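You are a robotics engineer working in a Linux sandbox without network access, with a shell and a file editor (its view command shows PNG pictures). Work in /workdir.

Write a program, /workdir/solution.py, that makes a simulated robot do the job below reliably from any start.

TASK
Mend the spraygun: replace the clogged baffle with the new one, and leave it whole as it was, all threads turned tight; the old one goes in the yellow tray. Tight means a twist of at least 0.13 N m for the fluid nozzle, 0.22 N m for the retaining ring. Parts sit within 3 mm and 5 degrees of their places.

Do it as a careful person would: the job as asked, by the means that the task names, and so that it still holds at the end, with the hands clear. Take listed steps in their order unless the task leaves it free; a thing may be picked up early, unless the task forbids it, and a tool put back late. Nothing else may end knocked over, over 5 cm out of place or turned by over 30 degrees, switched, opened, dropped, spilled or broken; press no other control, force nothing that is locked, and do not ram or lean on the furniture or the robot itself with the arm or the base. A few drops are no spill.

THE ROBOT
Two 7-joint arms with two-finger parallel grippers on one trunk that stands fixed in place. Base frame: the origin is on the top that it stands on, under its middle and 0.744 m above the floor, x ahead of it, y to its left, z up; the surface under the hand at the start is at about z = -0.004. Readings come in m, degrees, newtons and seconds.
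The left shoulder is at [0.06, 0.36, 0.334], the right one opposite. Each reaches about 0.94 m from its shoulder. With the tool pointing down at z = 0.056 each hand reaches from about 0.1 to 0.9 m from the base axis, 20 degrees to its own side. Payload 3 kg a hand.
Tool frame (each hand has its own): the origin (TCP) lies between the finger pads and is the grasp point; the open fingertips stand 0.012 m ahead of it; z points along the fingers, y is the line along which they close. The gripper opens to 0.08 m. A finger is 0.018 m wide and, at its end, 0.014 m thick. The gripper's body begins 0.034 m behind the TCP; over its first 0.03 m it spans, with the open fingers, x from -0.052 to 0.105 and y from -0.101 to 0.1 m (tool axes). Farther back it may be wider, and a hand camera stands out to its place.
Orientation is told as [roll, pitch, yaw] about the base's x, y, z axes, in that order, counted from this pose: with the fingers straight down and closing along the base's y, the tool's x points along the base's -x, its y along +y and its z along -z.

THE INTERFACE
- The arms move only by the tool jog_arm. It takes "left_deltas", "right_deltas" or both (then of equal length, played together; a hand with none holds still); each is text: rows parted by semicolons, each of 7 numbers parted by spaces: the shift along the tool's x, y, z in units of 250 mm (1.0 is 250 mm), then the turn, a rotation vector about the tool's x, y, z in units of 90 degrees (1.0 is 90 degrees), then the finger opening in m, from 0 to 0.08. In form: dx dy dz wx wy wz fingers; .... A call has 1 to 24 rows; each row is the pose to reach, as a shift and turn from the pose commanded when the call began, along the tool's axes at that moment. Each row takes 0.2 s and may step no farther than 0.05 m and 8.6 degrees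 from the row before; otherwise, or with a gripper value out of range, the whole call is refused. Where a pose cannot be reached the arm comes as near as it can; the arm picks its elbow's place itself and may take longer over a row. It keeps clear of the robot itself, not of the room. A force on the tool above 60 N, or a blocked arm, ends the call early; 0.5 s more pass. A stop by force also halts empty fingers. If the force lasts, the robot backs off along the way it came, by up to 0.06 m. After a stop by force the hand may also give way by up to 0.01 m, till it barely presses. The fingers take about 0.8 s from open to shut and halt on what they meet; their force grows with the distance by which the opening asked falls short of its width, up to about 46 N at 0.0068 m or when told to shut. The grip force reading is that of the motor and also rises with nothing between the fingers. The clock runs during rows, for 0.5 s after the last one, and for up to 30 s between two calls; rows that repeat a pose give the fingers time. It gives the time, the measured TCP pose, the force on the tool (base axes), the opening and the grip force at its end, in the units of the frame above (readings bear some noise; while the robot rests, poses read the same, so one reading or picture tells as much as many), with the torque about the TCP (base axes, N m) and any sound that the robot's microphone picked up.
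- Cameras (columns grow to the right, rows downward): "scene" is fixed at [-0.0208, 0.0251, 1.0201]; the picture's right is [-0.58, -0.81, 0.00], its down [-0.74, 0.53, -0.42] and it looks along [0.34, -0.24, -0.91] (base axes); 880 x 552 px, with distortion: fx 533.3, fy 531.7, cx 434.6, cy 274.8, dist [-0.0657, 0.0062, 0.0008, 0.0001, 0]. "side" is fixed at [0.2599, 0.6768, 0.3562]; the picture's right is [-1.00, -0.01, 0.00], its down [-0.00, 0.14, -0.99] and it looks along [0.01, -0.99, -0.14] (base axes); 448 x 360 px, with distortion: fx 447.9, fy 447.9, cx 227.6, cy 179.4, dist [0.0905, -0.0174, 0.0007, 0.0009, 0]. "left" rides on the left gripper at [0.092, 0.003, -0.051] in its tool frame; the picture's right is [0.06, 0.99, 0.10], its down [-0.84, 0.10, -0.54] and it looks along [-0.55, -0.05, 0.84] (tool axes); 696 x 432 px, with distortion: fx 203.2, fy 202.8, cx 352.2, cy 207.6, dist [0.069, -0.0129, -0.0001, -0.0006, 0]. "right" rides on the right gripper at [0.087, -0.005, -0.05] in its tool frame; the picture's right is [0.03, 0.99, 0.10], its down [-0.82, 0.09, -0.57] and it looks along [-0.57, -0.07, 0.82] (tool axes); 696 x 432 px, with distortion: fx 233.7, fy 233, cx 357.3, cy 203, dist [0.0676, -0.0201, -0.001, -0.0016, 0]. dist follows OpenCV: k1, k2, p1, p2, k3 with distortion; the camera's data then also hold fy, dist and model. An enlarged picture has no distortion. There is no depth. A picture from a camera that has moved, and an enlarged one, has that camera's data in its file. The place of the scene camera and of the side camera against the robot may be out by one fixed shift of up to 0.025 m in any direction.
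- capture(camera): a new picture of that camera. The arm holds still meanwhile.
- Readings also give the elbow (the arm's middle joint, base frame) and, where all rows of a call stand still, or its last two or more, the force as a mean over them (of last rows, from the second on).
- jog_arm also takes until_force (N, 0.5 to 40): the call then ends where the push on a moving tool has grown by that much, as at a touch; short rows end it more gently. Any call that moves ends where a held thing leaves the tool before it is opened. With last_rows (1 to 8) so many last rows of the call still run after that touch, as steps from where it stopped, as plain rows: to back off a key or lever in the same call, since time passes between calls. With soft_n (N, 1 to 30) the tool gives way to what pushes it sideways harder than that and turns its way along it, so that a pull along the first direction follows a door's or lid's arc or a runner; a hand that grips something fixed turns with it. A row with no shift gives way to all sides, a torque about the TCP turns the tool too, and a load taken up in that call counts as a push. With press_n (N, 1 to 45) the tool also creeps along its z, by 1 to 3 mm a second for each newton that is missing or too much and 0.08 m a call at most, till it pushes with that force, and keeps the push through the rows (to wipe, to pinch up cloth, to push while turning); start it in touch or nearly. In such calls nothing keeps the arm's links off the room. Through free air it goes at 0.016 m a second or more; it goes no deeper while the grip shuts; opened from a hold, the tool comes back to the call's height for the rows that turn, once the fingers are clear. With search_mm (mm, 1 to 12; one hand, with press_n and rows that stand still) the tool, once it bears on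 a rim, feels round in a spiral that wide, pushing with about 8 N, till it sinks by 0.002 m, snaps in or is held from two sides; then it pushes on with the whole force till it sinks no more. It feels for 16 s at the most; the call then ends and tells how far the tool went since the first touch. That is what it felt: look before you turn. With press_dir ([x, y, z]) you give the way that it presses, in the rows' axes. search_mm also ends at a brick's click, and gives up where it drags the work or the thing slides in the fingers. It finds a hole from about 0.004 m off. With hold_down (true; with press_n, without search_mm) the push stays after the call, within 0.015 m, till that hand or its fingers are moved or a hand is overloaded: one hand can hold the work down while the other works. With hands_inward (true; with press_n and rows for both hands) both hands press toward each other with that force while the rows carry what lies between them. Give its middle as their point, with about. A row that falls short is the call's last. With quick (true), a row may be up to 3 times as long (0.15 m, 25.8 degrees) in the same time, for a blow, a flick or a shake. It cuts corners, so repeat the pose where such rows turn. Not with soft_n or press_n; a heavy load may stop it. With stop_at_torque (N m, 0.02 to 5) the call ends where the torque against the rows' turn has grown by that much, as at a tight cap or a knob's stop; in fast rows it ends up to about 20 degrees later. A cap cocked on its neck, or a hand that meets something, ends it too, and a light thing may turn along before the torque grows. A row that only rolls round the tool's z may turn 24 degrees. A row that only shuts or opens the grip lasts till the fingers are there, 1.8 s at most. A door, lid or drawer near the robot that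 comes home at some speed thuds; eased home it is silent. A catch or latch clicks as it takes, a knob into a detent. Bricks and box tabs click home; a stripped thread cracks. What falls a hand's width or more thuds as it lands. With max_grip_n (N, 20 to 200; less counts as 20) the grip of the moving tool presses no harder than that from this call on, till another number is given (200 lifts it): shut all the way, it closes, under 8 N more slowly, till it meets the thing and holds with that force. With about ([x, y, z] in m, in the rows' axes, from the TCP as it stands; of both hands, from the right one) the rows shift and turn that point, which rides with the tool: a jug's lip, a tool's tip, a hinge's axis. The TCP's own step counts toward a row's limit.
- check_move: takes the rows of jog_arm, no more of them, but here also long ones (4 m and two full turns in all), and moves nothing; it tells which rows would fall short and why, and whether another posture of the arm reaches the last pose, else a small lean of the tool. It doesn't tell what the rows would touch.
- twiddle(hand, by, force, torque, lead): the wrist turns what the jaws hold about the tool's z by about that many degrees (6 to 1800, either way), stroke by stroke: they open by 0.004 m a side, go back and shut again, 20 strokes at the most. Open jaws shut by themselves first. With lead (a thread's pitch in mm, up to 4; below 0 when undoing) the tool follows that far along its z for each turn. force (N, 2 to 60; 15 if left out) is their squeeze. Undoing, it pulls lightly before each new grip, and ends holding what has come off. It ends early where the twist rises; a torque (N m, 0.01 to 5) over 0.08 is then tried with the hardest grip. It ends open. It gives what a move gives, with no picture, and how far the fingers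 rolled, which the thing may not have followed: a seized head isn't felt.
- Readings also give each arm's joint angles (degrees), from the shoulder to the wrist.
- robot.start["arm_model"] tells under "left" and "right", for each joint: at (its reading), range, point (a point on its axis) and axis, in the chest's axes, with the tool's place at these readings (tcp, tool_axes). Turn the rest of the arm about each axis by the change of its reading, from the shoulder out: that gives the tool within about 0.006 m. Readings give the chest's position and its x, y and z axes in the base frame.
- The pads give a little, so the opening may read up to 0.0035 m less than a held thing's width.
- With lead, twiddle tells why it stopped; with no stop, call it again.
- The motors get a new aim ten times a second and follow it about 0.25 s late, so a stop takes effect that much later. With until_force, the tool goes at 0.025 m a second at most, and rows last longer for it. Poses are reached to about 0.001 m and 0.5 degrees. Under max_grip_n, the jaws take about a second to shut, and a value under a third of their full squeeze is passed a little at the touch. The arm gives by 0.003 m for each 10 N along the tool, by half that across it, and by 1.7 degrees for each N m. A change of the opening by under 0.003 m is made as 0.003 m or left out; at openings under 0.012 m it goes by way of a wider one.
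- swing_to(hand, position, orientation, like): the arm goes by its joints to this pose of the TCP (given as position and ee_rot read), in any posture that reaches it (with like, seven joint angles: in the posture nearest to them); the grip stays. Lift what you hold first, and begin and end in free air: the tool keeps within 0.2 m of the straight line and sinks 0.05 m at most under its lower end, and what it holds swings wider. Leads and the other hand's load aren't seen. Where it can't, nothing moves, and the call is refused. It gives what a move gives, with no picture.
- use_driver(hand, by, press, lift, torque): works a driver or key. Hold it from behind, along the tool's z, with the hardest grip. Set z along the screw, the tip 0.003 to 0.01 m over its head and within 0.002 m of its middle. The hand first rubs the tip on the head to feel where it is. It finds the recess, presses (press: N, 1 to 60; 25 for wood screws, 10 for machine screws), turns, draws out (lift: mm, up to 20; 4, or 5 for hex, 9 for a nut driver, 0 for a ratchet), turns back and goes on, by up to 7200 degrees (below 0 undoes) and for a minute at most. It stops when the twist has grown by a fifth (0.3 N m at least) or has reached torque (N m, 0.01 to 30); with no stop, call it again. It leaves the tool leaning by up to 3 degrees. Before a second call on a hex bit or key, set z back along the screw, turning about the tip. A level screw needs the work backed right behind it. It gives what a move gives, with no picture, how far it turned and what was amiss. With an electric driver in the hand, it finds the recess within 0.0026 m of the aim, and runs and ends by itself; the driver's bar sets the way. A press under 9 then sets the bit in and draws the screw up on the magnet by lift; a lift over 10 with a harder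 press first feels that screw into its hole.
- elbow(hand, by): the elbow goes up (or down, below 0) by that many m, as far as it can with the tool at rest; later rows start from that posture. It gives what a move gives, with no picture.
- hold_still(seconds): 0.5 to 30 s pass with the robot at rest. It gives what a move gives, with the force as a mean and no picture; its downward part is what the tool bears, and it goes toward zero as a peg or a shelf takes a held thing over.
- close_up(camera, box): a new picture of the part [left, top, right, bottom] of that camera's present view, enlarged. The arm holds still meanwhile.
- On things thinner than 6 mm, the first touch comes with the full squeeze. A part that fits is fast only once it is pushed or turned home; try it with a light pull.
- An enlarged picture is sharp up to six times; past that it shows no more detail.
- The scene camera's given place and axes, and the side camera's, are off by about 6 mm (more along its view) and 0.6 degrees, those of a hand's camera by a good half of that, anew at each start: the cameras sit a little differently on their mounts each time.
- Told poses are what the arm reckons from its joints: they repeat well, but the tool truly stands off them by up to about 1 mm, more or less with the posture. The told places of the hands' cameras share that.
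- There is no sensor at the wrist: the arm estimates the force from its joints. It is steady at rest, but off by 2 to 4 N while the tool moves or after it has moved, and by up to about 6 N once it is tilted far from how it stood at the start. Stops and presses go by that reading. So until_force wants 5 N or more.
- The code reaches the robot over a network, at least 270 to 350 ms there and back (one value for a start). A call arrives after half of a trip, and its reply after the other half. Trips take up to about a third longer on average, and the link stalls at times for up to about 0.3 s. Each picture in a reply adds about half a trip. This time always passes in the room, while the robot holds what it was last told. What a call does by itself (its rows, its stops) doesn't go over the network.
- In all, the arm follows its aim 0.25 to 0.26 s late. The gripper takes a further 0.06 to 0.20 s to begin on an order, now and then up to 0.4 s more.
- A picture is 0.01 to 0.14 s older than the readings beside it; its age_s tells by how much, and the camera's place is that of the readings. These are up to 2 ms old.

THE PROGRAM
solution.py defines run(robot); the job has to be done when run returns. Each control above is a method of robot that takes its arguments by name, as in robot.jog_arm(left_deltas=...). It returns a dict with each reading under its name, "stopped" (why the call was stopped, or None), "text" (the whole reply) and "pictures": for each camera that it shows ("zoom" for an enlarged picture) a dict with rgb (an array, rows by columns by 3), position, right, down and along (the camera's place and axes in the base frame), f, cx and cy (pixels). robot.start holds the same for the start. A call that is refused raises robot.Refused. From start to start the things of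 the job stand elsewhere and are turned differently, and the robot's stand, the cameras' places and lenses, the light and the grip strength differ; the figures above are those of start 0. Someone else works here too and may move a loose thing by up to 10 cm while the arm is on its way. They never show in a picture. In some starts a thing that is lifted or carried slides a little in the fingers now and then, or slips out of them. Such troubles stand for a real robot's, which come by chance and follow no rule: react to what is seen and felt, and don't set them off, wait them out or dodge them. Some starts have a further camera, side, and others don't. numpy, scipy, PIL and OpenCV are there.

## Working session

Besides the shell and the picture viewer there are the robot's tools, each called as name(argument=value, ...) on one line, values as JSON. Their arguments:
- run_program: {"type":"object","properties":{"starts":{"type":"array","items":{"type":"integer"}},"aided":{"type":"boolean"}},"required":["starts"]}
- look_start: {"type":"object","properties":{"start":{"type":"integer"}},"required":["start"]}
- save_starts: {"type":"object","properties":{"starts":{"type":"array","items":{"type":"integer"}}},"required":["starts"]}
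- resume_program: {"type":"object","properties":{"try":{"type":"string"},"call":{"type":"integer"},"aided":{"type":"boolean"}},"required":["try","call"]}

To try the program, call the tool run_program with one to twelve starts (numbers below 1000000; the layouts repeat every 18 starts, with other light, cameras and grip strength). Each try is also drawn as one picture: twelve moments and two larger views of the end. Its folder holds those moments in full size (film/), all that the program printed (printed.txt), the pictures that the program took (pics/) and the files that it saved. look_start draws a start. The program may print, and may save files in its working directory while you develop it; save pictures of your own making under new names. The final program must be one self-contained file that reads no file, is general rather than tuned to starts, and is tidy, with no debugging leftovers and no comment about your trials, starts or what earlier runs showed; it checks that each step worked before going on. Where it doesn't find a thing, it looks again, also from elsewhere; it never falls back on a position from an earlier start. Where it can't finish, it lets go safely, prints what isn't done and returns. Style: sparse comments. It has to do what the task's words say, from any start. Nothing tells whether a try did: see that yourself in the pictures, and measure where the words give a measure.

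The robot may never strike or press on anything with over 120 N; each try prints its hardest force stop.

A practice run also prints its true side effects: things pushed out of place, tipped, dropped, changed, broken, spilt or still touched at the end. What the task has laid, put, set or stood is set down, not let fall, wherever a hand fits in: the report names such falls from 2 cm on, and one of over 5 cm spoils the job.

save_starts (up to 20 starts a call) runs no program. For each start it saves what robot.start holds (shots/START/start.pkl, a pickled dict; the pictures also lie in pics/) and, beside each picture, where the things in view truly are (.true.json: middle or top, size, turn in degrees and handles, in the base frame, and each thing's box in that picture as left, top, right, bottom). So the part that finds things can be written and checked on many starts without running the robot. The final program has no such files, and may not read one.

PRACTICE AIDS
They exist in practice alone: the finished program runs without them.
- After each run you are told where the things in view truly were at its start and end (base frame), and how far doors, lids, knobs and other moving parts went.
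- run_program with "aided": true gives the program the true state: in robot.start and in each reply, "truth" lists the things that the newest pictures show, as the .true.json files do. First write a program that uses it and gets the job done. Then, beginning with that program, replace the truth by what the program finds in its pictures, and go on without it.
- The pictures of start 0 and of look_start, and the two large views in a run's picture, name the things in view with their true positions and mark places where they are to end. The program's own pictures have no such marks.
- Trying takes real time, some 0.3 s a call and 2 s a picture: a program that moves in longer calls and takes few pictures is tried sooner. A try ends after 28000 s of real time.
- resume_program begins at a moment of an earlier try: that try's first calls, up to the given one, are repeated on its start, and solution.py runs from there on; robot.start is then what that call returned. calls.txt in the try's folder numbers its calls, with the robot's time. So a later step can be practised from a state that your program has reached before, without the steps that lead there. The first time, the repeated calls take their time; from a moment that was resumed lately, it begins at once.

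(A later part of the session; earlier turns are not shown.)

```bash
cd /workdir && cat dev/src/c_fitting.py dev/src/d_arm.py
```

```text
# ---------------------------------------------------------------- fitting shapes to pictures

def direction_code(x, y):
    """Four numbers for a line's normal; the product of two codes is 1 for parallel lines, 0 on average."""
    double = (x + 1j * y) ** 2 / np.maximum(x * x + y * y, 1e-18)
    return (np.stack([double.real, double.imag, (double ** 2).real, (double ** 2).imag], -1) / 2 ** 0.5).astype("f4")


class Edges:
    """A view's edges, thinned, with strengths from 0 to 1."""

    def __init__(self, view, contrast=0.02):
        self.view = view
        image = cv2.GaussianBlur(np.log(view.rgb.astype(np.float32) + 25), (0, 0), 0.8)
        gx, gy = (cv2.Scharr(image, cv2.CV_32F, *order, scale=1 / 32) for order in ((1, 0), (0, 1)))
        normal = np.sqrt(((gx + 1j * gy) ** 2).mean(-1))
        size = np.abs(normal)
        ridge = (size / (cv2.dilate(size, np.ones((3, 3))) + 1e-9)) ** 3
        strength = ridge * size ** 2 / (size ** 2 + contrast ** 2)
        self.field = direction_code(normal.real, normal.imag) * strength[..., None]

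    def outline(self, points, tangents):
        uv = self.view.project(points)
        along = unit(self.view.project(points + tangents * 0.1 * MM) - uv)
        return uv, along[..., ::-1] * [1, -1]

    def across(self, uv, normals, offsets):
        """How well an edge is borne out at each offset along its normal."""
        places = np.clip(uv[:, None] + normals[:, None] * offsets[:, None], -9, 9999).astype(np.float32)
        codes = cv2.remap(self.field, places, None, cv2.INTER_LINEAR)
        return np.maximum((codes * direction_code(*normals.T)[:, None]).sum(-1), 0)

    def of_body(self, body, screens=()):
        points, tangents = body.edges(self.view, screens)
        return self.outline(body.world(points), tangents @ body.axes.T)

    def support(self, body, screens=()):
        """The share of a body's edges that the picture bears out."""
        uv, normals = self.of_body(body, screens)
        return self.across(uv, normals, np.linspace(-1, 1, 5)).max(1).mean() if len(uv) > 20 else 0.0

    def search(self, bodies, within, screens=(), blur=1.0):
        """Slides each body across the line of sight; gives (score, moved body, body), the best first."""
        field = cv2.GaussianBlur(self.field, (0, 0), blur) * (1 + 2 * blur ** 2) ** 0.5
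        found = []
        for body in bodies:
            uv, normals = self.of_body(body, screens)
            if len(uv) < 20:
                continue
            low = np.floor(uv.min(0)).astype(int)
            cells = np.rint(uv - low).astype(int)
            stamp = np.zeros((*(cells.max(0)[::-1] + 1), 4), np.float32)
            np.add.at(stamp, (cells[:, 1], cells[:, 0]), direction_code(*normals.T) / (len(uv) + 20))
            pixel = self.view.range_to(body.middle) / self.view.focal[0]
            n = int(within / pixel) + 1
            padded = cv2.copyMakeBorder(field, n, n, n, n, cv2.BORDER_CONSTANT)
            window = padded[low[1]:low[1] + stamp.shape[0] + 2 * n, low[0]:low[0] + stamp.shape[1] + 2 * n]
            _, score, _, place = cv2.minMaxLoc(cv2.matchTemplate(window, stamp, cv2.TM_CCORR))
            found.append((score, body.moved(self.view.axes[:, :2] @ (np.array(place) - n) * pixel), body))
        return sorted(found, key=lambda item: -item[0])


def refine(scene, spreads, blurs=(3, 2, 2, 1.4, 1.4, 1, 1, 0.8, 0.8), screens=(), start=None):
    """Adjusts the numbers x, known to within their spreads, till the bodies lie on the pictures' edges.

    scene(x) lists (edges, view, body).
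    """
    spreads = np.maximum(spreads, 1e-9)
    x = np.zeros(len(spreads)) if start is None else start / spreads
    for blur in blurs:
        offsets = np.linspace(-2.5 * blur, 2.5 * blur, 2 * int(4 * blur) + 3)
        nudged = [scene((x + 0.01 * step) * spreads) for step in np.eye(len(x))]
        terms = []
        for i, (edges, view, body) in enumerate(scene(x * spreads)):
            edges.view = view
            points, tangents = body.edges(view, screens)
            if len(points):
                uv, normals = edges.outline(body.world(points), tangents @ body.axes.T)
                moves = np.array([other[i][1].project(other[i][2].world(points)) - uv for other in nudged])
                terms.append((edges, uv, normals, (moves * normals).sum(-1).T / 0.01))
        step = np.zeros(len(x))
        for _ in range(4):
            matrix, pull = np.eye(len(x)), -x - step
            for edges, uv, normals, slopes in terms:
                votes = edges.across(uv + normals * (slopes @ step)[:, None], normals, offsets) ** 2
                votes *= np.exp(-0.5 * (offsets / blur) ** 2) * (offsets[1] - offsets[0])
                total = votes.sum(1)
                weights = total / (total + 0.3) / (2 * blur) ** 2
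                matrix += slopes.T @ (slopes * weights[:, None])
                pull += slopes.T @ (weights * (votes @ offsets) / (total + 1e-9))
            step += np.linalg.solve(matrix, pull)
        x = x + step
    for edges, view, _ in scene(x * spreads):
        edges.view = view
    return x * spreads


Sighting = namedtuple("Sighting", "support body edges")


def polish(view, rough, colour, normal, give, twists, screens=()):
    """Fits a body that may slide within a plane, leave it by about give, turn by about the twists, and spin."""
    pixel = max(rough.reach / 120, 0.2 * MM, view.range_to(rough.middle) / 1800)
    near, frame = view.facing(rough.middle, 1.25 * rough.reach, pixel), np.linalg.svd([normal])[2]
    edges = Edges(near)

    def adjusted(x):
        return rough.moved(x[:3] @ frame, x[3:6] + x[6] * rough.axes[:, 2])

    body = adjusted(refine(lambda x: [(edges, near, adjusted(x))], [give, 0.004, 0.004, *twists, 10], screens=screens))
    skin = body.world(body.shape.skin[body.shape.seen(body.shape.skin, body.local(view.origin))])
    coloured = colour.mask(near.tones(skin[None])).mean()
    return Sighting(edges.support(body, screens) * min(1.0, 0.3 + 2.5 * coloured), body, edges)


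def spot(view, guesses, colour, within, normal, give, twists, screens=()):
    """The best fit of any of the guesses, within some distance of them."""
    middle, reach = guesses[0].middle, guesses[0].reach
    apart = max(np.linalg.norm(guess.middle - middle) for guess in guesses)
    pixel = max(reach / 55, 0.35 * MM, view.range_to(middle) / 1800)
    coarse = Edges(view.facing(middle, 1.3 * reach + within + apart, pixel))
    sightings = [Sighting(0.0, guesses[0], coarse)]
    for _, body, guess in coarse.search(guesses, within, screens)[:4]:
        ray = unit(body.middle - view.origin)
        body = body.moved(ray * ((guess.middle - body.middle) @ normal) / (ray @ normal))
        sightings.append(polish(view, body, colour, normal, give, twists, screens))
    return max(sightings, key=lambda sighting: sighting.support)


# ---------------------------------------------------------------- the robot

class Solid:
    """An obstacle: a box whose upright corners may be rounded, or only its wall, with padding all round."""

    def __init__(self, centre, half, axes=None, corner=0.0, wall=None, padding=0.0):
        self.centre, self.half = np.array(centre, float), np.array(half, float)
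        self.axes = np.eye(3) if axes is None else axes
        self.corner, self.wall, self.padding = corner, wall, padding

    @classmethod
    def between(cls, low, high, origin=(0, 0, 0), axes=None, scale=1.0, corner=0.0):
        low, high = np.array(low) * scale, np.array(high) * scale
        axes = np.eye(3) if axes is None else axes
        return cls(origin + axes @ (low + high) / 2, (high - low) / 2, axes, corner * scale)

    @classmethod
    def post(cls, foot, radius, height, axes=None):
        return cls.between((-radius, -radius, 0), (radius, radius, height), foot, axes, corner=radius)

    @classmethod
    def rod(cls, a, b, radius):
        return cls((a + b) / 2, X_AXIS * np.linalg.norm(b - a) / 2, np.linalg.svd([b - a])[2].T, padding=radius)

    def carried(self, point, axes):
        return Solid(point + axes @ self.centre, self.half, axes @ self.axes, self.corner)

    def filling(self):
        points = self.centre + grid(*[np.linspace(-1, 1, 11)] * 3) * self.half @ self.axes.T
        return points[self.contains(points)]

    def contains(self, points):
        return self.distance(points) < 0.4 * MM

    def distance(self, points):
        out = np.abs((points - self.centre) @ self.axes) - self.half
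        a, b, up = out[..., 0] + self.corner, out[..., 1] + self.corner, out[..., 2]
        side = np.hypot(np.maximum(a, 0), np.maximum(b, 0)) + np.minimum(np.maximum(a, b), 0) - self.corner
        if self.wall:
            side = np.abs(side + self.wall / 2) - self.wall / 2
        return np.hypot(np.maximum(side, 0), np.maximum(up, 0)) + np.minimum(np.maximum(side, up), 0) - self.padding


def box_skin(low, high, spacing, taper=1.0):
    points = grid(*(np.linspace(a, b, 2 + int((b - a) / spacing)) for a, b in zip(low, high)))
    points = points[np.any(np.isclose(points, low) | np.isclose(points, high), axis=1)]
    points[:, 0] *= np.interp(points[:, 2], (low[2], high[2]), (1, taper))
    return points


FULL_OPENING = 0.08
PAD_MIDDLE, PAD_HALF = 0.003, 0.009
FINGER_SKIN = MM * np.vstack([box_skin((-9, 0, -5), (9, 14, 12), 5), box_skin((-10, 10, -18), (10, 21, -10), 8),
                              box_skin((-11, 10, -34), (11, 26, -22), 8)])
HAND_SKIN = MM * np.vstack([
    box_skin((-30, -102, -109), (30, 102, -34), 11, taper=0.65), box_skin((-36, 30, -142), (36, 90, -112), 21),
    box_skin((-6, -104, -126), (6, -44, -110), 21), box_skin((-53, -17, -82), (-35, 17, -45), 13),
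    *(circle(44, UP * z, 18)[0] for z in (-112, -135, -160)), np.linspace((38, 0, -88), (74, 0, -72), 5),
    *(along_edges([(96, y, -47), (113, y, -69), (89, y, -86), (73, y, -63)], 7)[0] for y in (-15, 0, 15))])
MAST = [Solid.post((0, 0, -0.02), 0.055, 0.062), Solid.post((0, 0, 0.04), 0.047, 0.05),
        Solid.between((-0.108, -0.029, 0.085), (0.076, 0.029, 0.11)),
        Solid.post((-0.002, 0, 0.1), 0.02, 1.0, turn(Y_AXIS * -10.5))]
PEDESTALS = [solid for y in (0.36, -0.36) for solid in (
    Solid.between((-0.1, y - 0.095, -0.02), (0.135, y + 0.095, 0.04), corner=0.05),
    Solid.between((-0.085, y - 0.075, 0.0), (0.13, y + 0.075, 0.15), corner=0.06),
    Solid.post((0.06, y, 0.15), 0.07, 0.1), Solid.post((0.06, y, 0.25), 0.09, 0.16))]
KEPT_CLEAR = [Solid.post((0.06, y, 0.04), 0.099, 0.37) for y in (0.36, -0.36)]
FOOTPLATES = [Solid.between((-0.102, y - 0.097, -0.02), (0.162, y + 0.097, 0.003)) for y in (0.36, -0.36)]


def finger_skin(opening):
    one = FINGER_SKIN + Y_AXIS * opening / 2
    return np.vstack([one, one * [1, -1, 1]])


def finger_solids(opening):
    return [Solid((0, side * (opening / 2 + y), z), half) for side in (-1, 1)
            for y, z, half in ((0.007, 0.003, (0.009, 0.007, 0.0092)), (0.017, -0.02, (0.01, 0.009, 0.015)))]


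def squared_up(hold):
    """A body in the tool's frame, as the jaws centre it."""
    hold = hold.moved(twist=np.degrees(np.cross(hold.axes[:, 2], unit(hold.axes[:, 2] * [1, 0, 1]))))
    return hold.moved(-Y_AXIS * hold.middle[1])


def hold_at(body, point, axes):
    return squared_up(Body(body.shape, axes.T @ (body.origin - point), axes.T @ body.axes, body.scale))


def upright_tilt(hold):
    return np.degrees(np.arctan2(hold.axes[0, 2], -hold.axes[2, 2]))


Posture = namedtuple("Posture", "q spare links")


class Chain:
    """An arm's kinematics."""

    STRETCHED = 42
    RADII = np.array([0.06, 0.06, 0.058, 0.058, 0.042, 0.052, 0.05])

    def __init__(self, model, chest, sign):
        self.sign = sign
        self.at, self.limits = np.array(model["at"]), np.array(model["range"])
        self.points, self.axes = np.array(model["point"]) + chest, unit(np.array(model["axis"]))
        self.tcp, self.tool = np.array(model["tcp"]) + chest, np.array(model["tool_axes"]).T

    def forward(self, q):
        """Joint points, joint axes, the TCP and the tool's axes."""
        rotation, shift = np.eye(3), np.zeros(3)
        points, axes = np.empty((7, 3)), np.empty((7, 3))
        for i in range(7):
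            points[i], axes[i] = rotation @ self.points[i] + shift, rotation @ self.axes[i]
            step = turn(axes[i] * (q[i] - self.at[i]))
            rotation, shift = step @ rotation, step @ (shift - points[i]) + points[i]
        return points, axes, rotation @ self.tcp + shift, rotation @ self.tool

    def easy_yaw(self, point):
        """The yaw that leaves the wrist in the middle of its range."""
        return bearing(point[:3] - self.points[0]) + self.sign * self.limits[6].mean()

    def trace(self, q, poses):
        """Follows poses with the least turning of the joints, as the robot does."""
        postures, state = [], self.forward(q)
        for pose in poses:
            points, axes, tcp, tool = state
            error = np.r_[pose[:3] - tcp, 0.2 * cv2.Rodrigues(tool_axes(pose) @ tool.T)[0].ravel()]
            jacobian = np.vstack([np.cross(axes, tcp - points).T, 0.2 * axes.T])
            q = q + np.degrees(jacobian.T @ np.linalg.solve(jacobian @ jacobian.T + 2e-5 * np.eye(6), error))
            state = self.forward(q)
            spare = min((q - self.limits[:, 0]).min(), (self.limits[:, 1] - q).min(), (q[3] - self.STRETCHED) / 4)
            postures.append(Posture(q, spare - np.linalg.norm(pose[:3] - state[2]) / 0.005, self.links(*state)))
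        return postures

    def upright(self, pose):
        """The posture for a high pose that has the elbow over the arm."""
        azimuth = bearing(pose[:3] - self.points[0])
        q = np.array([-self.sign * azimuth, -25, 0, 128, 0, 77, self.sign * (pose[3] - azimuth)])
        return self.trace(q, [pose] * 8)[-1]

    def links(self, points, axes, tcp, tool):
        """The ends of rods that cover the arm, from the shoulder to the hand."""
        shoulder, upper, elbow, wrist = points[[0, 2, 3, 5]]
        back, side = axes[4] * np.sign(axes[4] @ (elbow - wrist)), -self.sign * axes[5]
        return np.array([(shoulder - 0.07 * axes[1], shoulder + 0.07 * axes[1]), (shoulder, upper),
                         (elbow - 0.06 * axes[3], elbow + 0.06 * axes[3]), (wrist + 0.31 * back, wrist + 0.18 * back),
                         (wrist + 0.18 * back + 0.05 * side, wrist + 0.085 * side), (wrist, wrist + 0.08 * side),
                         (tcp - 0.24 * tool[:, 2], tcp - 0.15 * tool[:, 2])])


class Camera:
    """A camera, with a correction (a shift and a turn in its own axes) of the place that is told for it."""

    def __init__(self, robot, name):
        self.robot, self.name = robot, name
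        self.first = View.of(robot.start["pictures"][name])
        self.correction = np.zeros(6)
        self.grey = np.full(3, 128.0)

    def told(self):
        return self.first

    @staticmethod
    def nudged(view, axes, correction):
        return view.placed(view.origin + axes @ correction[:3], turn(axes @ correction[3:6]) @ view.axes)

    def corrected(self, view):
        view = self.nudged(view, self.told().axes, self.correction)
        view.grey = self.grey
        return view

    def capture(self):
        return self.corrected(View.of(self.robot.capture(camera=self.name)["pictures"][self.name]))

    def close_up(self, point, half):
        """An enlarged view of what lies round a point, or None if that is out of sight."""
        view = self.corrected(self.told())
        if not view.shows(point, 3):
            return None
        along = unit(point - view.origin)
        across = unit(np.cross(along, view.axes[:, :2].T))
        uv = view.project(point + half * np.vstack([across, -across]))
        low = np.clip(np.floor(uv.min(0)), 0, view.size - 17)
        high = np.clip(np.ceil(uv.max(0)), low + 16, view.size)
        box = [int(v) for v in (*low, *high)]
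        return self.corrected(View.of(self.robot.close_up(camera=self.name, box=box)["pictures"]["zoom"]))


class HandCamera(Camera):
    def __init__(self, robot, arm):
        super().__init__(robot, arm.side)
        self.arm = arm
        self.mount = self.in_tool_frame(self.first)

    def in_tool_frame(self, view):
        return view.placed(self.arm.axes.T @ (view.origin - self.arm.point), self.arm.axes.T @ view.axes)

    def told_at(self, point, axes):
        return self.mount.placed(point + axes @ self.mount.origin, axes @ self.mount.axes)

    def told(self):
        return self.told_at(self.arm.point, self.arm.axes)

    def capture(self):
        hand = finger_solids(self.arm.width) + [Solid.between((-0.02, -0.1, -0.1), (0.02, 0.1, -0.036))]
        return super().capture().without([solid.carried(self.arm.point, self.arm.axes) for solid in hand])

    def sight_pads(self):
        """Shifts the camera till it sees the finger pads where they are; gives the sightings."""
        arm, axes = self.arm, self.told().axes
        pads = [Body(shape, arm.point + arm.axes[:, 1] * side * arm.width / 2, arm.axes)
                for side, shape in PAD_SHAPES.items()]
        views = [self.close_up(pad.middle, 0.03).facing(pad.middle, 0.03, 0.25 * MM) for pad in pads]
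        edges = [Edges(view, contrast=0.05) for view in views]

        def scene(x):
            return [(e, self.nudged(view, axes, np.r_[x, 0, 0, 0]), pad) for e, view, pad in zip(edges, views, pads)]

        def support(shift):
            return sum(e.support(pad.moved(-axes @ shift)) for e, pad in zip(rough, pads))

        rough = [Edges(view.facing(pad.middle, 0.03, 0.5 * MM), contrast=0.1) for view, pad in zip(views, pads)]
        shifts = [axes.T @ (pad.origin - body.origin) for e, pad in zip(rough, pads) for _, body, _ in e.search(
            [pad.moved(e.view.axes[:, 2] * depth) for depth in np.arange(-0.016, 0.017, 0.001)], 0.013)]
        self.correction[:3] += refine(scene, [0.01] * 3, start=max(shifts, key=support))
        return [(e, e.view, axes, pad) for e, pad in zip(edges, pads) if e.support(pad) > 0.35]


class Arm:
    """One arm. Rows count from the commanded pose, so an estimate of that is kept as the aim."""

    TOUCH_N = 7

    def __init__(self, robot, side, readings):
        self.robot, self.side, self.readings = robot, side, readings
        self.sign = 1 if side == "left" else -1
        self.chain = Chain(robot.start["arm_model"][side], np.array(robot.start["chest position"]), self.sign)
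        self.camera = HandCamera(robot, self)
        self.aim_point, self.aim_axes = self.point, self.axes
        self.opening = FULL_OPENING
        self.load = None
        self.gun = None

    def read(self, name):
        return np.array(self.readings[f"{self.side}_{name}"], float)

    @property
    def point(self):
        return self.read("position")

    @property
    def axes(self):
        return Rotation.from_euler("xyz", self.read("ee_rot"), degrees=True).as_matrix() @ FINGERS_DOWN

    @property
    def joints(self):
        return self.read("joint angles")

    @property
    def width(self):
        return float(self.read("grip_width"))

    @property
    def pose(self):
        axes = self.aim_axes
        tilt = np.degrees(np.arctan2(axes[2, 0], -axes[2, 2]))
        wound = bearing(self.point - self.chain.points[0]) + self.sign * self.joints[6]
        return make_pose(self.aim_point, wound + wrap(bearing(axes[:, 1]) - 90 - wound), tilt)

    def unwound(self, pose):
        easy = self.chain.easy_yaw(pose)
        return make_pose(pose[:3], easy + wrap(pose[3] - easy), pose[4])

    def mirrored(self, left_pose):
        return self.unwound(np.array(left_pose) * [1, self.sign, 1, self.sign, 1])

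    def carried(self, hold):
        return Body(hold.shape, self.point + self.axes @ hold.origin, self.axes @ hold.axes, hold.scale)

    def take_in(self, reply, trust):
        """Keeps a reply's readings, and draws the aim toward the measured pose by the share trust."""
        self.readings.update({k: v for k, v in reply.items() if k.startswith(("left_", "right_"))})
        miss, twist = self.point - self.aim_point, turn_vector(self.axes @ self.aim_axes.T)
        if reply["stopped"] or np.linalg.norm(miss) > 0.003 or np.linalg.norm(twist) > 1.5:
            trust = 1.0
        self.aim_point, self.aim_axes = self.aim_point + trust * miss, turn(trust * twist) @ self.aim_axes
        if self.load and ("left the tool" in (reply["stopped"] or "") or self.width < 0.5 * self.load.width * MM):
            part, self.load = self.load, None
            part.body, part.fallen = self.carried(part.hold), True
            raise Trouble(f"the {part.name} slipped out of the fingers")
        return reply["stopped"]

    def rows(self, poses):
        rows, twist = [], np.zeros(3)
        for pose in poses:
            shift = self.aim_axes.T @ (pose[:3] - self.aim_point) / 0.25
            short = turn_vector(self.aim_axes.T @ tool_axes(pose)) / 90
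            twist = short + 4 * unit(short) * np.round((twist - short) @ unit(short) / 4)
            rows.append(" ".join(f"{v:.6f}" for v in (*shift, *twist, self.opening)))
        return {f"{self.side}_deltas": "; ".join(rows)}

    @staticmethod
    def steps(waypoints, stride, swing=7.5):
        poses = []
        for a, b in zip(waypoints, waypoints[1:]):
            n = int(np.ceil(max(np.linalg.norm(b[:3] - a[:3]) / stride, np.linalg.norm(b[3:] - a[3:]) / swing, 1)))
            poses += [a + (b - a) * (i + 1) / n for i in range(n)]
        return poses

    def follow(self, waypoints, stride=0.04, swing=7.5, trust=0.5, **options):
        """Goes through the waypoints; gives the reason if it was stopped."""
        poses = self.steps([self.pose, *waypoints], stride, swing)
        while poses:
            batch = (self.steps([self.pose, poses[0]], max(stride, 0.01) * 1.15, swing * 1.03) + poses[1:])
            batch, poses = batch[:24], batch[24:]
            reply = self.robot.jog_arm(**self.rows(batch), **options)
            self.aim_point, self.aim_axes = batch[-1][:3], tool_axes(batch[-1])
            stopped = self.take_in(reply, trust)
            if stopped:
                return stopped
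            if np.linalg.norm(self.point - batch[-1][:3]) > 0.01:
                return "the pose is out of reach"
        return None

    def move(self, *waypoints, stride=0.04):
        stopped = self.follow(waypoints, stride)
        if stopped:
            raise Trouble(f"the {self.side} arm was stopped: {stopped}")

    def settle(self, pose):
        for _ in range(3):
            if np.linalg.norm(self.point - pose[:3]) < 0.6 * MM:
                return
            self.move(pose, stride=0.01)

    def feel(self, pose, stride=0.002, force=TOUCH_N):
        """Creeps toward a pose; tells whether it touched something on the way."""
        return bool(self.follow([pose], stride, trust=0.2, until_force=force))

    def ease_to(self, pose, stride):
        """Goes to a pose unless something is in the way; a touch counts only if it is felt again."""
        for force in (self.TOUCH_N + 1, self.TOUCH_N + 4):
            if not self.feel(pose, stride, force):
                return True
            self.move(shifted(self.pose, 0.003 * unit(self.point - pose[:3])))
        return False

    def stand(self, rows=1, **options):
        text = "; ".join([f"0 0 0 0 0 0 {self.opening:.4f}"] * rows)
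        reply = self.robot.jog_arm(**{f"{self.side}_deltas": text}, **options)
        self.take_in(reply, float("press_n" in options))
        return reply

    def open(self, opening=FULL_OPENING):
        self.load, self.opening = None, min(opening, FULL_OPENING)
        for _ in range(3):
            if abs(self.width - self.opening) < 0.0032:
                return
            self.stand()

    def shut(self, force):
        self.opening = 0.0
        for _ in range(3):
            self.stand(2, max_grip_n=force)
            if self.read("grip_force") > 0.4 * force:
                break
        return self.width

    def can_follow(self, waypoints):
        """Asks the robot whether a way is in reach and clear of its own body."""
        poses = self.steps([self.pose, *waypoints], 1.0, 80)
        try:
            return "every row is in reach" in self.robot.check_move(**self.rows(poses[:24]))["text"]
        except self.robot.Refused:
            return False

    def swing(self, pose):
        """Goes by the joints from one high pose to another; tells whether it could."""
        angles = Rotation.from_matrix(tool_axes(pose) @ FINGERS_DOWN).as_euler("xyz", degrees=True)
        try:
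            reply = self.robot.swing_to(hand=self.side, position=pose[:3].tolist(), orientation=angles.tolist(),
                                        like=self.chain.upright(pose).q.tolist())
        except self.robot.Refused:
            return False
        self.aim_point, self.aim_axes = pose[:3], tool_axes(pose)
        return not self.take_in(reply, 0.0)

    def twiddle(self, **order):
        self.load = None
        reply = self.robot.twiddle(hand=self.side, **order)
        self.take_in(reply, 1.0)
        self.opening = 0.0 if self.read("grip_force") > 5 else min(self.width, FULL_OPENING)
        return abs(float(reply.get("fingers rolled", 0.0))), reply["stopped"] or ""
```

```bash
cd /workdir && cat dev/src/e_bench.py
```

```text
# ---------------------------------------------------------------- the bench

CELL = 0.002
NECK_HEIGHT, BLOCK_HEIGHT, PLATE_HEIGHT = 0.137, 0.014, 0.005
GUN_BOXES = [((back * MM, -half * MM, low * MM), (front * MM, half * MM, high * MM)) for back, front, half, low, high in (
    (17, 129, 42, 0, 5), (54, 93, 19, 0, 74), (65, 80, 26, 0, 26), (-28, 43, 12, 20, 108), (-53, 0, 9, 45, 122),
    (0, 96, 10, 20, 104), (0, 128, 10, 20, 66), (0, 161, 8, 25, 48))]
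TRAY_SIZE, TRAY_FLOOR = np.array([0.126, 0.096, 0.024]), 0.004
EASEL_RUN, EASEL_RISE, EASEL_DEPTH = 0.362, 0.627, 0.46


def plan_grid(centre, half_x, half_y, z):
    xs, ys = (middle + np.arange(-half, half, CELL) for middle, half in zip(centre, (half_x, half_y)))
    return grid(xs, ys, [z]).reshape(len(xs), len(ys), 3)


def work_area(z):
    return plan_grid((0.3, 0), 0.46, 0.66, z)


def smoothed(plan, sigma):
    return cv2.GaussianBlur(plan.astype(np.float32), (0, 0), sigma / CELL)


def peaks(plan, points, apart, least):
    """(height, point) of a map's peaks, the highest first."""
    tops = (plan == ndimage.maximum_filter(plan, 2 * round(apart / CELL) + 1)) & (plan > least)
    return sorted(zip(plan[tops], points[tops]), key=lambda peak: -peak[0])


class Bench:
    """What stands on the table, as far as it has been seen."""

    def __init__(self):
        self.table, self.scale = 0.0, 1.05
        self.gun = self.tray = None
        self.easel, self.tins = [], []
        self.ring = Part("retaining ring", RING_SHAPE, BLUE, 38.5, tip=11, seat=-7, leans=(0, 90, 180),
                         thread=Thread(1.25, 4.5, 0.36))
        self.cap = Part("air cap", CAP_SHAPE, BRASS, 24.4, tip=5.5, seat=10.3, period=180, leans=(0, 95, 180))
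        self.nozzle = Part("fluid nozzle", NOZZLE_SHAPE, STEEL, 16.8, tip=11.8, foot=8.7, seat=1.6, leans=(95,),
                           thread=Thread(1.0, 2.7, 0.2))
        self.old, self.new = (Part(name, BAFFLE_SHAPE, colour, 24.7, tip=2.2, period=30, leans=(0, 90), grip=25)
                              for name, colour in (("clogged baffle", RED), ("new baffle", WHITE)))
        self.parts = [self.ring, self.cap, self.nozzle, self.old, self.new]
        self.head = Part("gun's head", Shape.stack((CAP_SHAPE, self.cap.seat), (RING_SHAPE, self.ring.seat)), BLUE,
                         period=180)
        self.block = Part("nozzle rest", BLOCK_SHAPE, WOOD, period=180)

    def seat(self, part, gun=None):
        gun = gun or self.gun
        return Body(part.shape, gun.on_axis(part.seat), self.head.body.axes, self.scale)

    def on_gun(self, body):
        return level_gap(body.middle, self.gun.origin) < 0.02 and abs(body.middle[2] - self.gun.origin[2]) < 0.07

    def fitted(self):
        return [part for part in self.parts if part.body and self.on_gun(part.body)]

    def stacked(self, part):
        """A part, and those that stand on it or under it."""
        return [other for other in self.parts if other.body and level_gap(other.body.middle, part.body.middle) < 0.014
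                and self.on_gun(other.body) == self.on_gun(part.body)]

    def in_tray(self, point, margin=0.0):
        return self.tray is not None and np.all(np.abs((point - self.tray.centre) @ self.tray.axes)[:2]
                                                < TRAY_SIZE[:2] / 2 - margin)

    def gun_solids(self):
        foot = self.gun.origin - UP * NECK_HEIGHT * self.scale
        return [Solid.between(*box, foot, self.gun.axes, self.scale) for box in GUN_BOXES] + [
            Solid.post(self.gun.on_axis(-30), 0.016 * self.scale, 0.028 * self.scale)]

    def block_solids(self):
        top = self.block.body
        return [Solid.between((-0.027, -0.018, -BLOCK_HEIGHT), (0.027, 0.018, -0.001), top.origin, top.axes,
                              self.scale)] if top else []

    def posts(self, parts):
        return [Solid.post(part.body.on_axis(part.shape.low), (part.shape.radius - 1) * self.scale * MM,
                           (part.shape.high - part.shape.low - 2) * self.scale * MM, part.body.axes)
                for part in parts if part.body]

    def solids(self, skip=()):
        """What a hand must keep clear of, but for the robot itself."""
        return ((self.gun_solids() if self.gun else []) + self.block_solids() + self.easel + self.tins
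                + [self.tray] * bool(self.tray) + self.posts(part for part in self.parts if part not in skip))

    def floor(self, point):
        """The point on the table, or on the low thing there, under a point."""
        tops = [self.table + TRAY_FLOOR * self.in_tray(point)]
        tops += [solid.centre[2] + solid.half[2] for solid in self.gun_solids()[:1] + self.block_solids() + FOOTPLATES
                 if solid.distance(np.array([*point[:2], solid.centre[2]])) < 0]
        return np.array([*point[:2], max(tops)])

    def lies(self, part, point):
        """The ways in which a part can rest at about a point."""
        if part is self.block:
            return part.resting(np.array([*point[:2], self.table + BLOCK_HEIGHT * self.scale]), self.scale)
        bodies = part.resting(self.floor(point), self.scale)
        for rest in (self.block, self.new, self.old):
            if part is self.nozzle and rest.body and level_gap(rest.body.origin, point) < 0.03:
                bodies.append(Body(part.shape, rest.body.on_axis(rest.shape.high - part.foot), scale=self.scale))
        return [body for body in bodies if not self.on_gun(body)]

    def head_places(self, views):
        """Where blue and brass lie together in the most views."""
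        points = work_area(self.table + (NECK_HEIGHT + 0.017) * self.scale)
        plans = []
        for view in views:
            tones = view.tones(points)
            plans.append(np.sqrt(smoothed(BLUE.mask(tones), 0.014) * smoothed(BRASS.mask(tones), 0.014)))
        spread = [ndimage.maximum_filter(np.minimum(plan, 0.2), round(0.09 / CELL)) for plan in plans]
        found = [(height, point, i) for i, plan in enumerate(plans)
                 for height, point in peaks((plan == ndimage.maximum_filter(plan, 21)) * (plan > 0.08)
                                            * (plan + sum(spread) - spread[i]), points, 0.02, 0.08)]
        return sorted(found, key=lambda item: -item[0])

    def likely_places(self, part, views):
        """Patches of a part's colour and size that stand out on most sides."""
        radius = part.shape.radius * self.scale * MM
        points = work_area(self.table + 0.01)
        known = [other.body.middle for other in self.parts + [self.block] if other.body and other is not part]
        tall = self.easel[:1] + self.tins + self.gun_solids()[1:] + self.posts(self.fitted()) + MAST + PEDESTALS
        found = []
        for i, view in enumerate(views):
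            plan, coloured = np.log(view.sample(points) + np.float32(15)), part.colour.mask(view.tones(points))
            sides = []
            for side in map(heading, range(0, 360, 30)):
                def at(share, layer):
                    return np.roll(layer, np.rint(side[:2] * share * radius / CELL).astype(int), (0, 1))
                sides.append(np.max([np.abs(at(share, plan) - at(1.7, plan)).max(-1) * at(share, coloured)
                                     * (at(1.7, plan)[..., 1] > 3) for share in (0.3, 0.8)], axis=0))
            score = smoothed(np.sort(np.minimum(sides, 0.4), axis=0)[1:7].mean(0), CELL)
            clutter = view.without(tall).sample(points).max(-1) == 0
            for height, point in peaks(score * np.where(clutter, 0.3, 1), points, 1.5 * radius, 0.03)[:20]:
                taken = (any(np.linalg.norm(point - other) < 0.018 for other in known)
                         or part is self.block and self.in_tray(point, -0.025))
                far = max(0, level_gap(point, (part.body or self.gun).origin) - 0.25)
                found.append((height * 0.3 ** taken / (1 + 8 * far), point, i))
        return sorted(((height + 0.5 * sum(other[0] for other in found if other[2] != i and level_gap(other[1], point) < 0.02),
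                        point, i) for height, point, i in found), key=lambda item: -item[0])

    def find_gun(self, head, views):
        """The gun points from its head toward the dark plate of its stand."""
        plate = grid(np.linspace(0.022, 0.124, 18), np.linspace(-0.039, 0.039, 14), [PLATE_HEIGHT - NECK_HEIGHT])
        yaws = np.arange(0, 360, 2.0)
        points = np.array([head.origin + plate * head.scale @ turn(UP * yaw).T for yaw in yaws])
        tones = [view.without(MAST + FOOTPLATES + PEDESTALS).tones(points) for view in views]
        score = sum(DARK.mask(t).mean(1) - BARE.mask(t).mean(1) for t in tones)
        yaw = yaws[np.argmax(ndimage.gaussian_filter1d(score, 2, mode="wrap"))]
        to_horns = wrap(head.yaw - yaw, 180)
        self.gun = Body(NECK_SHAPE, head.origin, turn(UP * (yaw + to_horns * (abs(to_horns) < 20))), head.scale)

    def find_tray(self, views, near=None):
        z = self.table + TRAY_SIZE[2] / 2
        points = work_area(z) if near is None else plan_grid(near, 0.22, 0.22, z)
        tones = [view.tones(points) for view in views]
        yellow = np.mean([cv2.morphologyEx(YELLOW.mask(t).astype(np.float32), cv2.MORPH_CLOSE, np.ones((7, 7)))
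                          for t in tones], axis=0)
        bare = np.mean([BARE.mask(t) for t in tones], axis=0, dtype=np.float32)
        steps = np.arange(-48, 49) * CELL
        offsets = grid(steps, steps, [0]).reshape(97, 97, 3)
        best = (0.3, None)
        for yaw in range(0, 180, 4):
            outside = Solid((0, 0, 0), (*TRAY_SIZE[:2] / 2, 1), turn(UP * yaw), 0.012).distance(offsets)
            inner = np.clip(0.5 - outside / 0.012, 0, 1)
            rim = np.clip(1 - np.abs(outside - 0.014) / 0.008, 0, 1)
            score = (cv2.filter2D(yellow, -1, (inner - rim) / inner.sum())
                     - cv2.filter2D(bare, -1, 0.5 * inner / inner.sum()))
            cell = np.unravel_index(score.argmax(), score.shape)
            if score[cell] > best[0]:
                best = (score[cell], Solid(points[cell], TRAY_SIZE / 2, turn(UP * yaw), 0.012, wall=0.006))
        self.tray = best[1] or self.tray
        return best[1] is not None

    def find_easel(self, views):
        """Fits the leaning sheet of the leaflet, starting from straight edges on the table."""
        rim = along_edges([(-0.5, 0, 0), (0.5, 0, 0), (0.5, EASEL_RUN, EASEL_RISE), (-0.5, EASEL_RUN, EASEL_RISE)], 0.06)
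        face = grid(np.linspace(-0.47, 0.47, 9), np.linspace(0.05, 0.95, 6)) @ [[1, 0, 0], [0, EASEL_RUN, EASEL_RISE]]
        points = plan_grid(self.gun.origin, 0.6, 0.6, self.table)
        sheets = []
        for view in views:
            plan = cv2.cvtColor(view.sample(points), cv2.COLOR_RGB2GRAY)
            for line in cv2.createLineSegmentDetector(scale=0.5).detect(plan)[0].reshape(-1, 2, 2):
                a, b = points[0, 0] + np.c_[line[:, ::-1], [0, 0]] * CELL
                along = unit(b - a) * np.sign(np.cross(b - a, a - self.gun.origin)[2])
                if 0.08 < level_gap(a, b) < 0.5 and abs(wrap(bearing(along) - self.gun.yaw, 180)) < 40:
                    sheets += [((a + b) / 2 + along * shift, turn(UP * bearing(along)), width)
                               for width in np.arange(0.38, 0.465, 0.012) for shift in np.arange(-0.2, 0.2, 0.01)
                               if abs(shift) < (width - level_gap(a, b)) / 2 + 0.02]
        if not sheets:
            return
        origins, axes, widths = (np.array(column) for column in zip(*sheets))
        rims, tangents, faces = (np.einsum("nij,mj->nmi", axes, p) * widths[:, None, None] for p in (*rim, face))
        score = 0
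        for view in views:
            edges, open_view = Edges(view), view.without(MAST + PEDESTALS + FOOTPLATES)
            field = edges.field * (cv2.erode(open_view.rgb.max(-1), np.ones((7, 7))) > 0)[..., None]
            uv, normals = edges.outline(origins[:, None] + rims, tangents)
            codes = view.sample(origins[:, None] + rims, cv2.GaussianBlur(field, (0, 0), 2))
            tones = open_view.tones(origins[:, None] + faces)
            score += 7 * widths * (codes * direction_code(normals[..., 0], normals[..., 1])).sum(-1).mean(1)
            score += 0.2 * (tones[..., 2] > 1.25).mean(1) - 0.3 * BARE.mask(tones).mean(1)
        if score.max() > 0.3:
            self.set_easel(*sheets[score.argmax()])

    def set_easel(self, origin, axes, width):
        slope = axes @ turn(X_AXIS * np.degrees(np.arctan2(EASEL_RISE, EASEL_RUN)))
        self.easel = [Solid.between((-0.52, -0.02, -0.25), (0.52, 0.73, 0.01), origin, slope, width),
                      Solid.between((-0.52, 0.25, 0), (0.52, EASEL_DEPTH, 0.45), origin, axes, width)]

    def find_tins(self, views):
        """A tin shows as a big patch of blue."""
        points = plan_grid(self.gun.origin, 0.7, 0.7, self.table + 0.09)
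        plans = [smoothed(BLUE.mask(view.without(self.easel[:1] + MAST + FOOTPLATES).tones(points)), 0.045)
                 for view in views]
        self.tins = [Solid.post(self.floor(point), 0.075, 0.14)
                     for _, point in peaks(np.max(plans, axis=0), points, 0.1, 0.1)
                     if level_gap(point, self.gun.origin) > 0.35]

    def free_spots(self, views):
        """Bare places on the table near the gun."""
        points = plan_grid(self.gun.origin, 0.3, 0.3, self.table)
        bare = np.mean([smoothed(BARE.mask(view.tones(points)), 0.02) ** 4 for view in views], axis=0)
        points, bare = points[::8, ::8].reshape(-1, 3), bare[::8, ::8].ravel()
        bare *= np.linalg.norm((points - self.gun.origin)[:, :2], axis=1) < 0.3
        return points[bare >= min(0.5, 0.7 * bare.max())]
```

```bash
cd /workdir && cat dev/src/f_hands.py
```

```text
# ---------------------------------------------------------------- moving among the things

LOOKOUTS = [(0.40, 0.40, 0.45, -100, 12), (0.42, 0.24, 0.43, -150, 10), (0.32, 0.26, 0.43, -35, 15)]
ASIDE, READY = (0.30, 0.66, 0.46, 6, 0), (0.38, 0.06, 0.44, -88, 0)
HIGH = 0.42
YAWS = range(0, 360, 15)
TILTS = (0, -10, 10, -18, 20, -26, 30, 40, 48)
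AMPLE, SCANT = 0.02, 0.003


def way_to(pose, rise, back):
    """From a hover along the fingers, then straight down to the pose."""
    above = shifted(pose, UP * rise)
    return [shifted(above, -back * tool_axes(pose)[:, 2]), above, pose]


def gaps(clouds, solids):
    """How near each cloud of points comes to any of the solids."""
    middles = clouds.mean(1)
    reach = np.linalg.norm(clouds[0] - middles[0], axis=1).max() + AMPLE
    least = np.full(len(clouds), AMPLE)
    for solid in solids:
        near = (solid.distance(middles) < reach) & (least > -AMPLE)
        if near.any():
            least[near] = np.minimum(least[near], solid.distance(clouds[near]).min(1))
    return least


def crowding(room):
    return 120 * max(0, 1 - room / AMPLE) ** 2


class Hands:
    """Both arms; one works while the other stands aside."""

    def __init__(self, robot, bench):
        readings = dict(robot.start)
        self.bench = bench
        self.arms = [Arm(robot, side, readings) for side in ("left", "right")]
        self.working = self.arms[0]
        self.failures = []
        self.random = np.random.default_rng(0)
        self.ready = {arm: arm.chain.upright(arm.mirrored(READY)).q for arm in self.arms}
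        self.frame = {arm: PEDESTALS + KEPT_CLEAR + [
            Solid.rod(*ends, radius + 0.012)
            for ends, radius in zip(other.chain.upright(other.mirrored(ASIDE)).links, Chain.RADII)]
            for arm, other in (self.arms, self.arms[::-1])}

    def room(self, arm, poses, opening, solids, hold=None):
        """The hand's clearance at each pose; the fingers need much less of it."""
        points, axes = np.array(poses)[:, None, :3], np.array([tool_axes(pose).T for pose in poses])
        solids, hand = solids + MAST + self.frame[arm], points + HAND_SKIN @ axes
        least = [2 * (hand[..., 2].min(1) - self.bench.table), gaps(hand, solids),
                 3 * gaps(points + finger_skin(opening) @ axes, solids)]
        if hold:
            least.append(gaps(points + hold.world(hold.shape.skin[::4]) @ axes, solids))
        return np.min(least, axis=0)

    def slack(self, arm, postures, solids):
        """The arm's clearance in each posture; nearness to a joint's end counts as a lack of it."""
        links = np.array([posture.links for posture in postures])
        balls = np.linspace(links[:, 2:, 0], links[:, 2:, 1], 4, axis=2)
        shoulder = np.linalg.norm(balls[..., None, :] - links[:, None, None, 0], axis=-1).min(-1) - 0.085
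        apart = np.min([shoulder, balls[..., 2] - self.bench.table]
                       + [solid.distance(balls) for solid in solids + MAST + self.frame[arm]], axis=0)
        return np.minimum((apart.min(2) - Chain.RADII[2:]).min(1), [0.002 * (posture.spare + 3) for posture in postures])

    def sees(self, arm, pose, point, solids):
        ahead = (point - pose[:3]) @ tool_axes(pose)
        if not (0.035 < ahead[2] < 0.21 and np.hypot(*ahead[:2]) < 0.8 * ahead[2]):
            return False
        eye = arm.camera.told_at(pose[:3], tool_axes(pose)).origin
        return gaps(point + np.outer(np.linspace(0.15, 1, 25), eye - point)[None], solids + MAST)[0] > 0.006

    def doubt(self, arm, pose):
        """What it costs to be near a pose that has let the arm down before."""
        offsets = [(pose - failed) / [0.03, 0.03, 0.05, 40, 20] for other, failed in self.failures if other is arm]
        return sum(20 * np.exp(-offset[:3] @ offset[:3]) + 60 * np.exp(-offset @ offset) for offset in offsets)

    def ranked(self, arm, ways, opening, skip, target, each=3):
        """(cost, way) of the best few ways for each tilt, the cheapest first."""
        ways = [[make_pose(pose[:3], *arm.unwound(way[-1])[3:]) for pose in way] for way in ways]
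        if not ways:
            return []
        solids, kept = self.bench.solids(skip), []
        rooms = self.room(arm, np.vstack(ways), opening, solids).reshape(len(ways), -1).min(1)
        rated = [(way[0][4] ** 2 / 20 + ((way[0][3] - arm.chain.easy_yaw(way[-1])) / 40) ** 2 + crowding(room)
                  + 50 * (not self.sees(arm, way[0], target, solids)) + self.doubt(arm, way[-1]), way)
                 for room, way in zip(rooms, ways) if room > SCANT]
        for cost, way in sorted(rated, key=lambda item: item[0]):
            if sum(abs(other[0][4] - way[0][4]) < 3 and total < cost + 20 for total, other in kept) < each:
                postures = arm.chain.trace(self.ready[arm], arm.steps([arm.mirrored(READY), way[0]], 0.1, 35) + way)
                slack = self.slack(arm, postures[-len(way):], solids).min()
                if slack > SCANT:
                    kept.append((cost + crowding(slack), way))
        kept.sort(key=lambda item: item[0])
        return [(cost, way) for i, (cost, way) in enumerate(kept)
                if sum(abs(other[0][4] - way[0][4]) < 3 for _, other in kept[:i]) < each]

    def lack(self, arm, q, start, route, way, opening, solids, hold):
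        """How much clearance a route lacks, and the joint angles at its end."""
        poses = np.array([start] + arm.steps([start, *route], 0.022, 12))
        covered = np.r_[0, np.cumsum(np.linalg.norm(np.diff(poses[:, :3], axis=0), axis=1))]
        postures = arm.chain.trace(q, [*poses, *way[1:]])
        slack = self.slack(arm, postures, solids)
        lack = 5 * max(0, -slack[-len(way):].min())
        for room in (self.room(arm, poses, opening, solids, hold), slack[:len(poses)]):
            ramps = np.minimum(room[0] + 0.04 * covered, max(room[-1], SCANT) + 0.04 * (covered[-1] - covered))
            lack += np.maximum(np.minimum(ramps, AMPLE) - SCANT - room, 0).sum()
        return lack, postures[len(poses) - 1].q

    def routes(self, arm, q, start, way, opening, load=None, hold=None):
        """Clear routes to the start of a way, each with the joint angles there.

        Routes that go up, across and down are tried first; then the least bad one is varied.
        """
        solids, goal = self.bench.solids([load]), way[0]
        low = max(start[2], goal[2])
        plain = [np.array([at_height(pose, z) for pose in (start, (start + goal) / 2, goal)] + [goal])
                 for z in [low] + [z for z in (0.13, 0.24, 0.3, 0.37) if z > low + 0.02]]
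        plain.append(np.linspace(start, goal, 5)[1:])
        best, least = None, np.inf
        for _ in range(120):
            if plain:
                route = plain.pop(0)
            else:
                route = best.copy()
                change = self.random.normal(0, self.random.uniform(0.3, 1.5), 5) * [0.05, 0.05, 0.05, 25, 8]
                route[:3] += np.outer(self.random.uniform(-0.5, 1, 3).clip(0), change)
                route[:3, 2] = np.minimum(route[:3, 2], max(low, HIGH))
            lack, end = self.lack(arm, q, start, route, way, opening, solids, hold)
            if not lack:
                yield list(route), end
            elif lack < least or best is None:
                best, least = route, lack
            if best is None and not plain:
                return

    def travel(self, arm, way, onward=None, part=None, hold=None):
        """Goes to the start of a way if the robot can follow it, and can then carry the part along the way onward."""
        self.use(arm)
        failing = way
        routes = self.routes(arm, arm.joints, arm.pose, way, arm.width, arm.load, arm.load and arm.load.hold)
        for route, q in islice(routes, 2):
            if arm.can_follow(route + way[1:]):
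                failing = onward
                if not onward or any(arm.can_follow(route + more + onward[1:]) for more, _ in
                                     islice(self.routes(arm, q, way[0], onward, part.width * MM, part, hold), 2)):
                    arm.move(*route, stride=0.025 if arm.load else 0.04)
                    return True
        self.failures.append((arm, failing[-1]))
        return False

    def send(self, arm, left_pose):
        """Takes an arm to a high pose given for the left one, or to its mirror image."""
        pose = arm.mirrored(left_pose)
        if arm.point[2] < HIGH and not any(self.travel(arm, [arm.mirrored(READY)]) for _ in range(4)):
            raise Trouble(f"the {arm.side} arm found no way up")
        return np.abs(arm.joints - arm.chain.upright(pose).q).max() < 8 or arm.swing(pose)

    def use(self, arm):
        other = self.arms[arm is self.arms[0]]
        if arm is not self.working or other.point[2] > HIGH:
            self.send(other, ASIDE)
        self.working = arm
        if arm.point[2] > HIGH:
            self.send(arm, READY)

    def switching(self, arm):
        return 35 * (arm is not self.working and self.working.point[2] < HIGH)

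    def rise(self):
        for arm in self.arms:
            if arm.point[2] < HIGH + 0.01:
                arm.move(at_height(arm.pose, HIGH + 0.02))

    def viewpoint(self, point, solids, arms):
        options = [(np.inf, None, None)]
        for back in (0.07, 0.13, 0.19):
            for arm in sorted(arms, key=lambda other: other is not self.working):
                extra = 300 * (back - 0.07) + self.switching(arm)
                if all(option[0] > extra for option in options):
                    ways = [way_to(make_pose(point, yaw, tilt), 0, back)[:1] for yaw in YAWS for tilt in (0, -20, 25)]
                    ways = [way for way in ways if self.sees(arm, way[0], point, solids)]
                    options += [(cost + extra, arm, way) for cost, way in self.ranked(arm, ways, arm.width, (), point, 1)]
        return min(options, key=lambda option: option[0])[1:]

    def peer_at(self, point, skip, arms):
        """Brings the camera of one of the arms to where it sees a point from near; gives that arm."""
        solids = self.bench.solids(skip)
        for arm in arms:
            if self.sees(arm, arm.pose, point, solids):
                return arm
        for _ in range(5):
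            arm, way = self.viewpoint(point, solids, arms)
            if arm is None or self.travel(arm, way):
                return arm
        return None

    def back_off(self):
        """After trouble: frees the working hand from whatever it is at."""
        arm = self.working
        if not arm.load:
            arm.open(max(arm.width + 0.012, 0.03))
        solids, hold = self.bench.solids([arm.load]), arm.load and arm.load.hold
        ends = [arm.pose] + [shifted(arm.pose, 0.06 * way) for way in (UP, -arm.axes[:, 2])]
        rooms = self.room(arm, ends, arm.width, solids, hold)
        if rooms[0] < AMPLE or arm.point[2] < 0.05:
            arm.follow([ends[1 + rooms[1:].argmax()]], 0.008)
```

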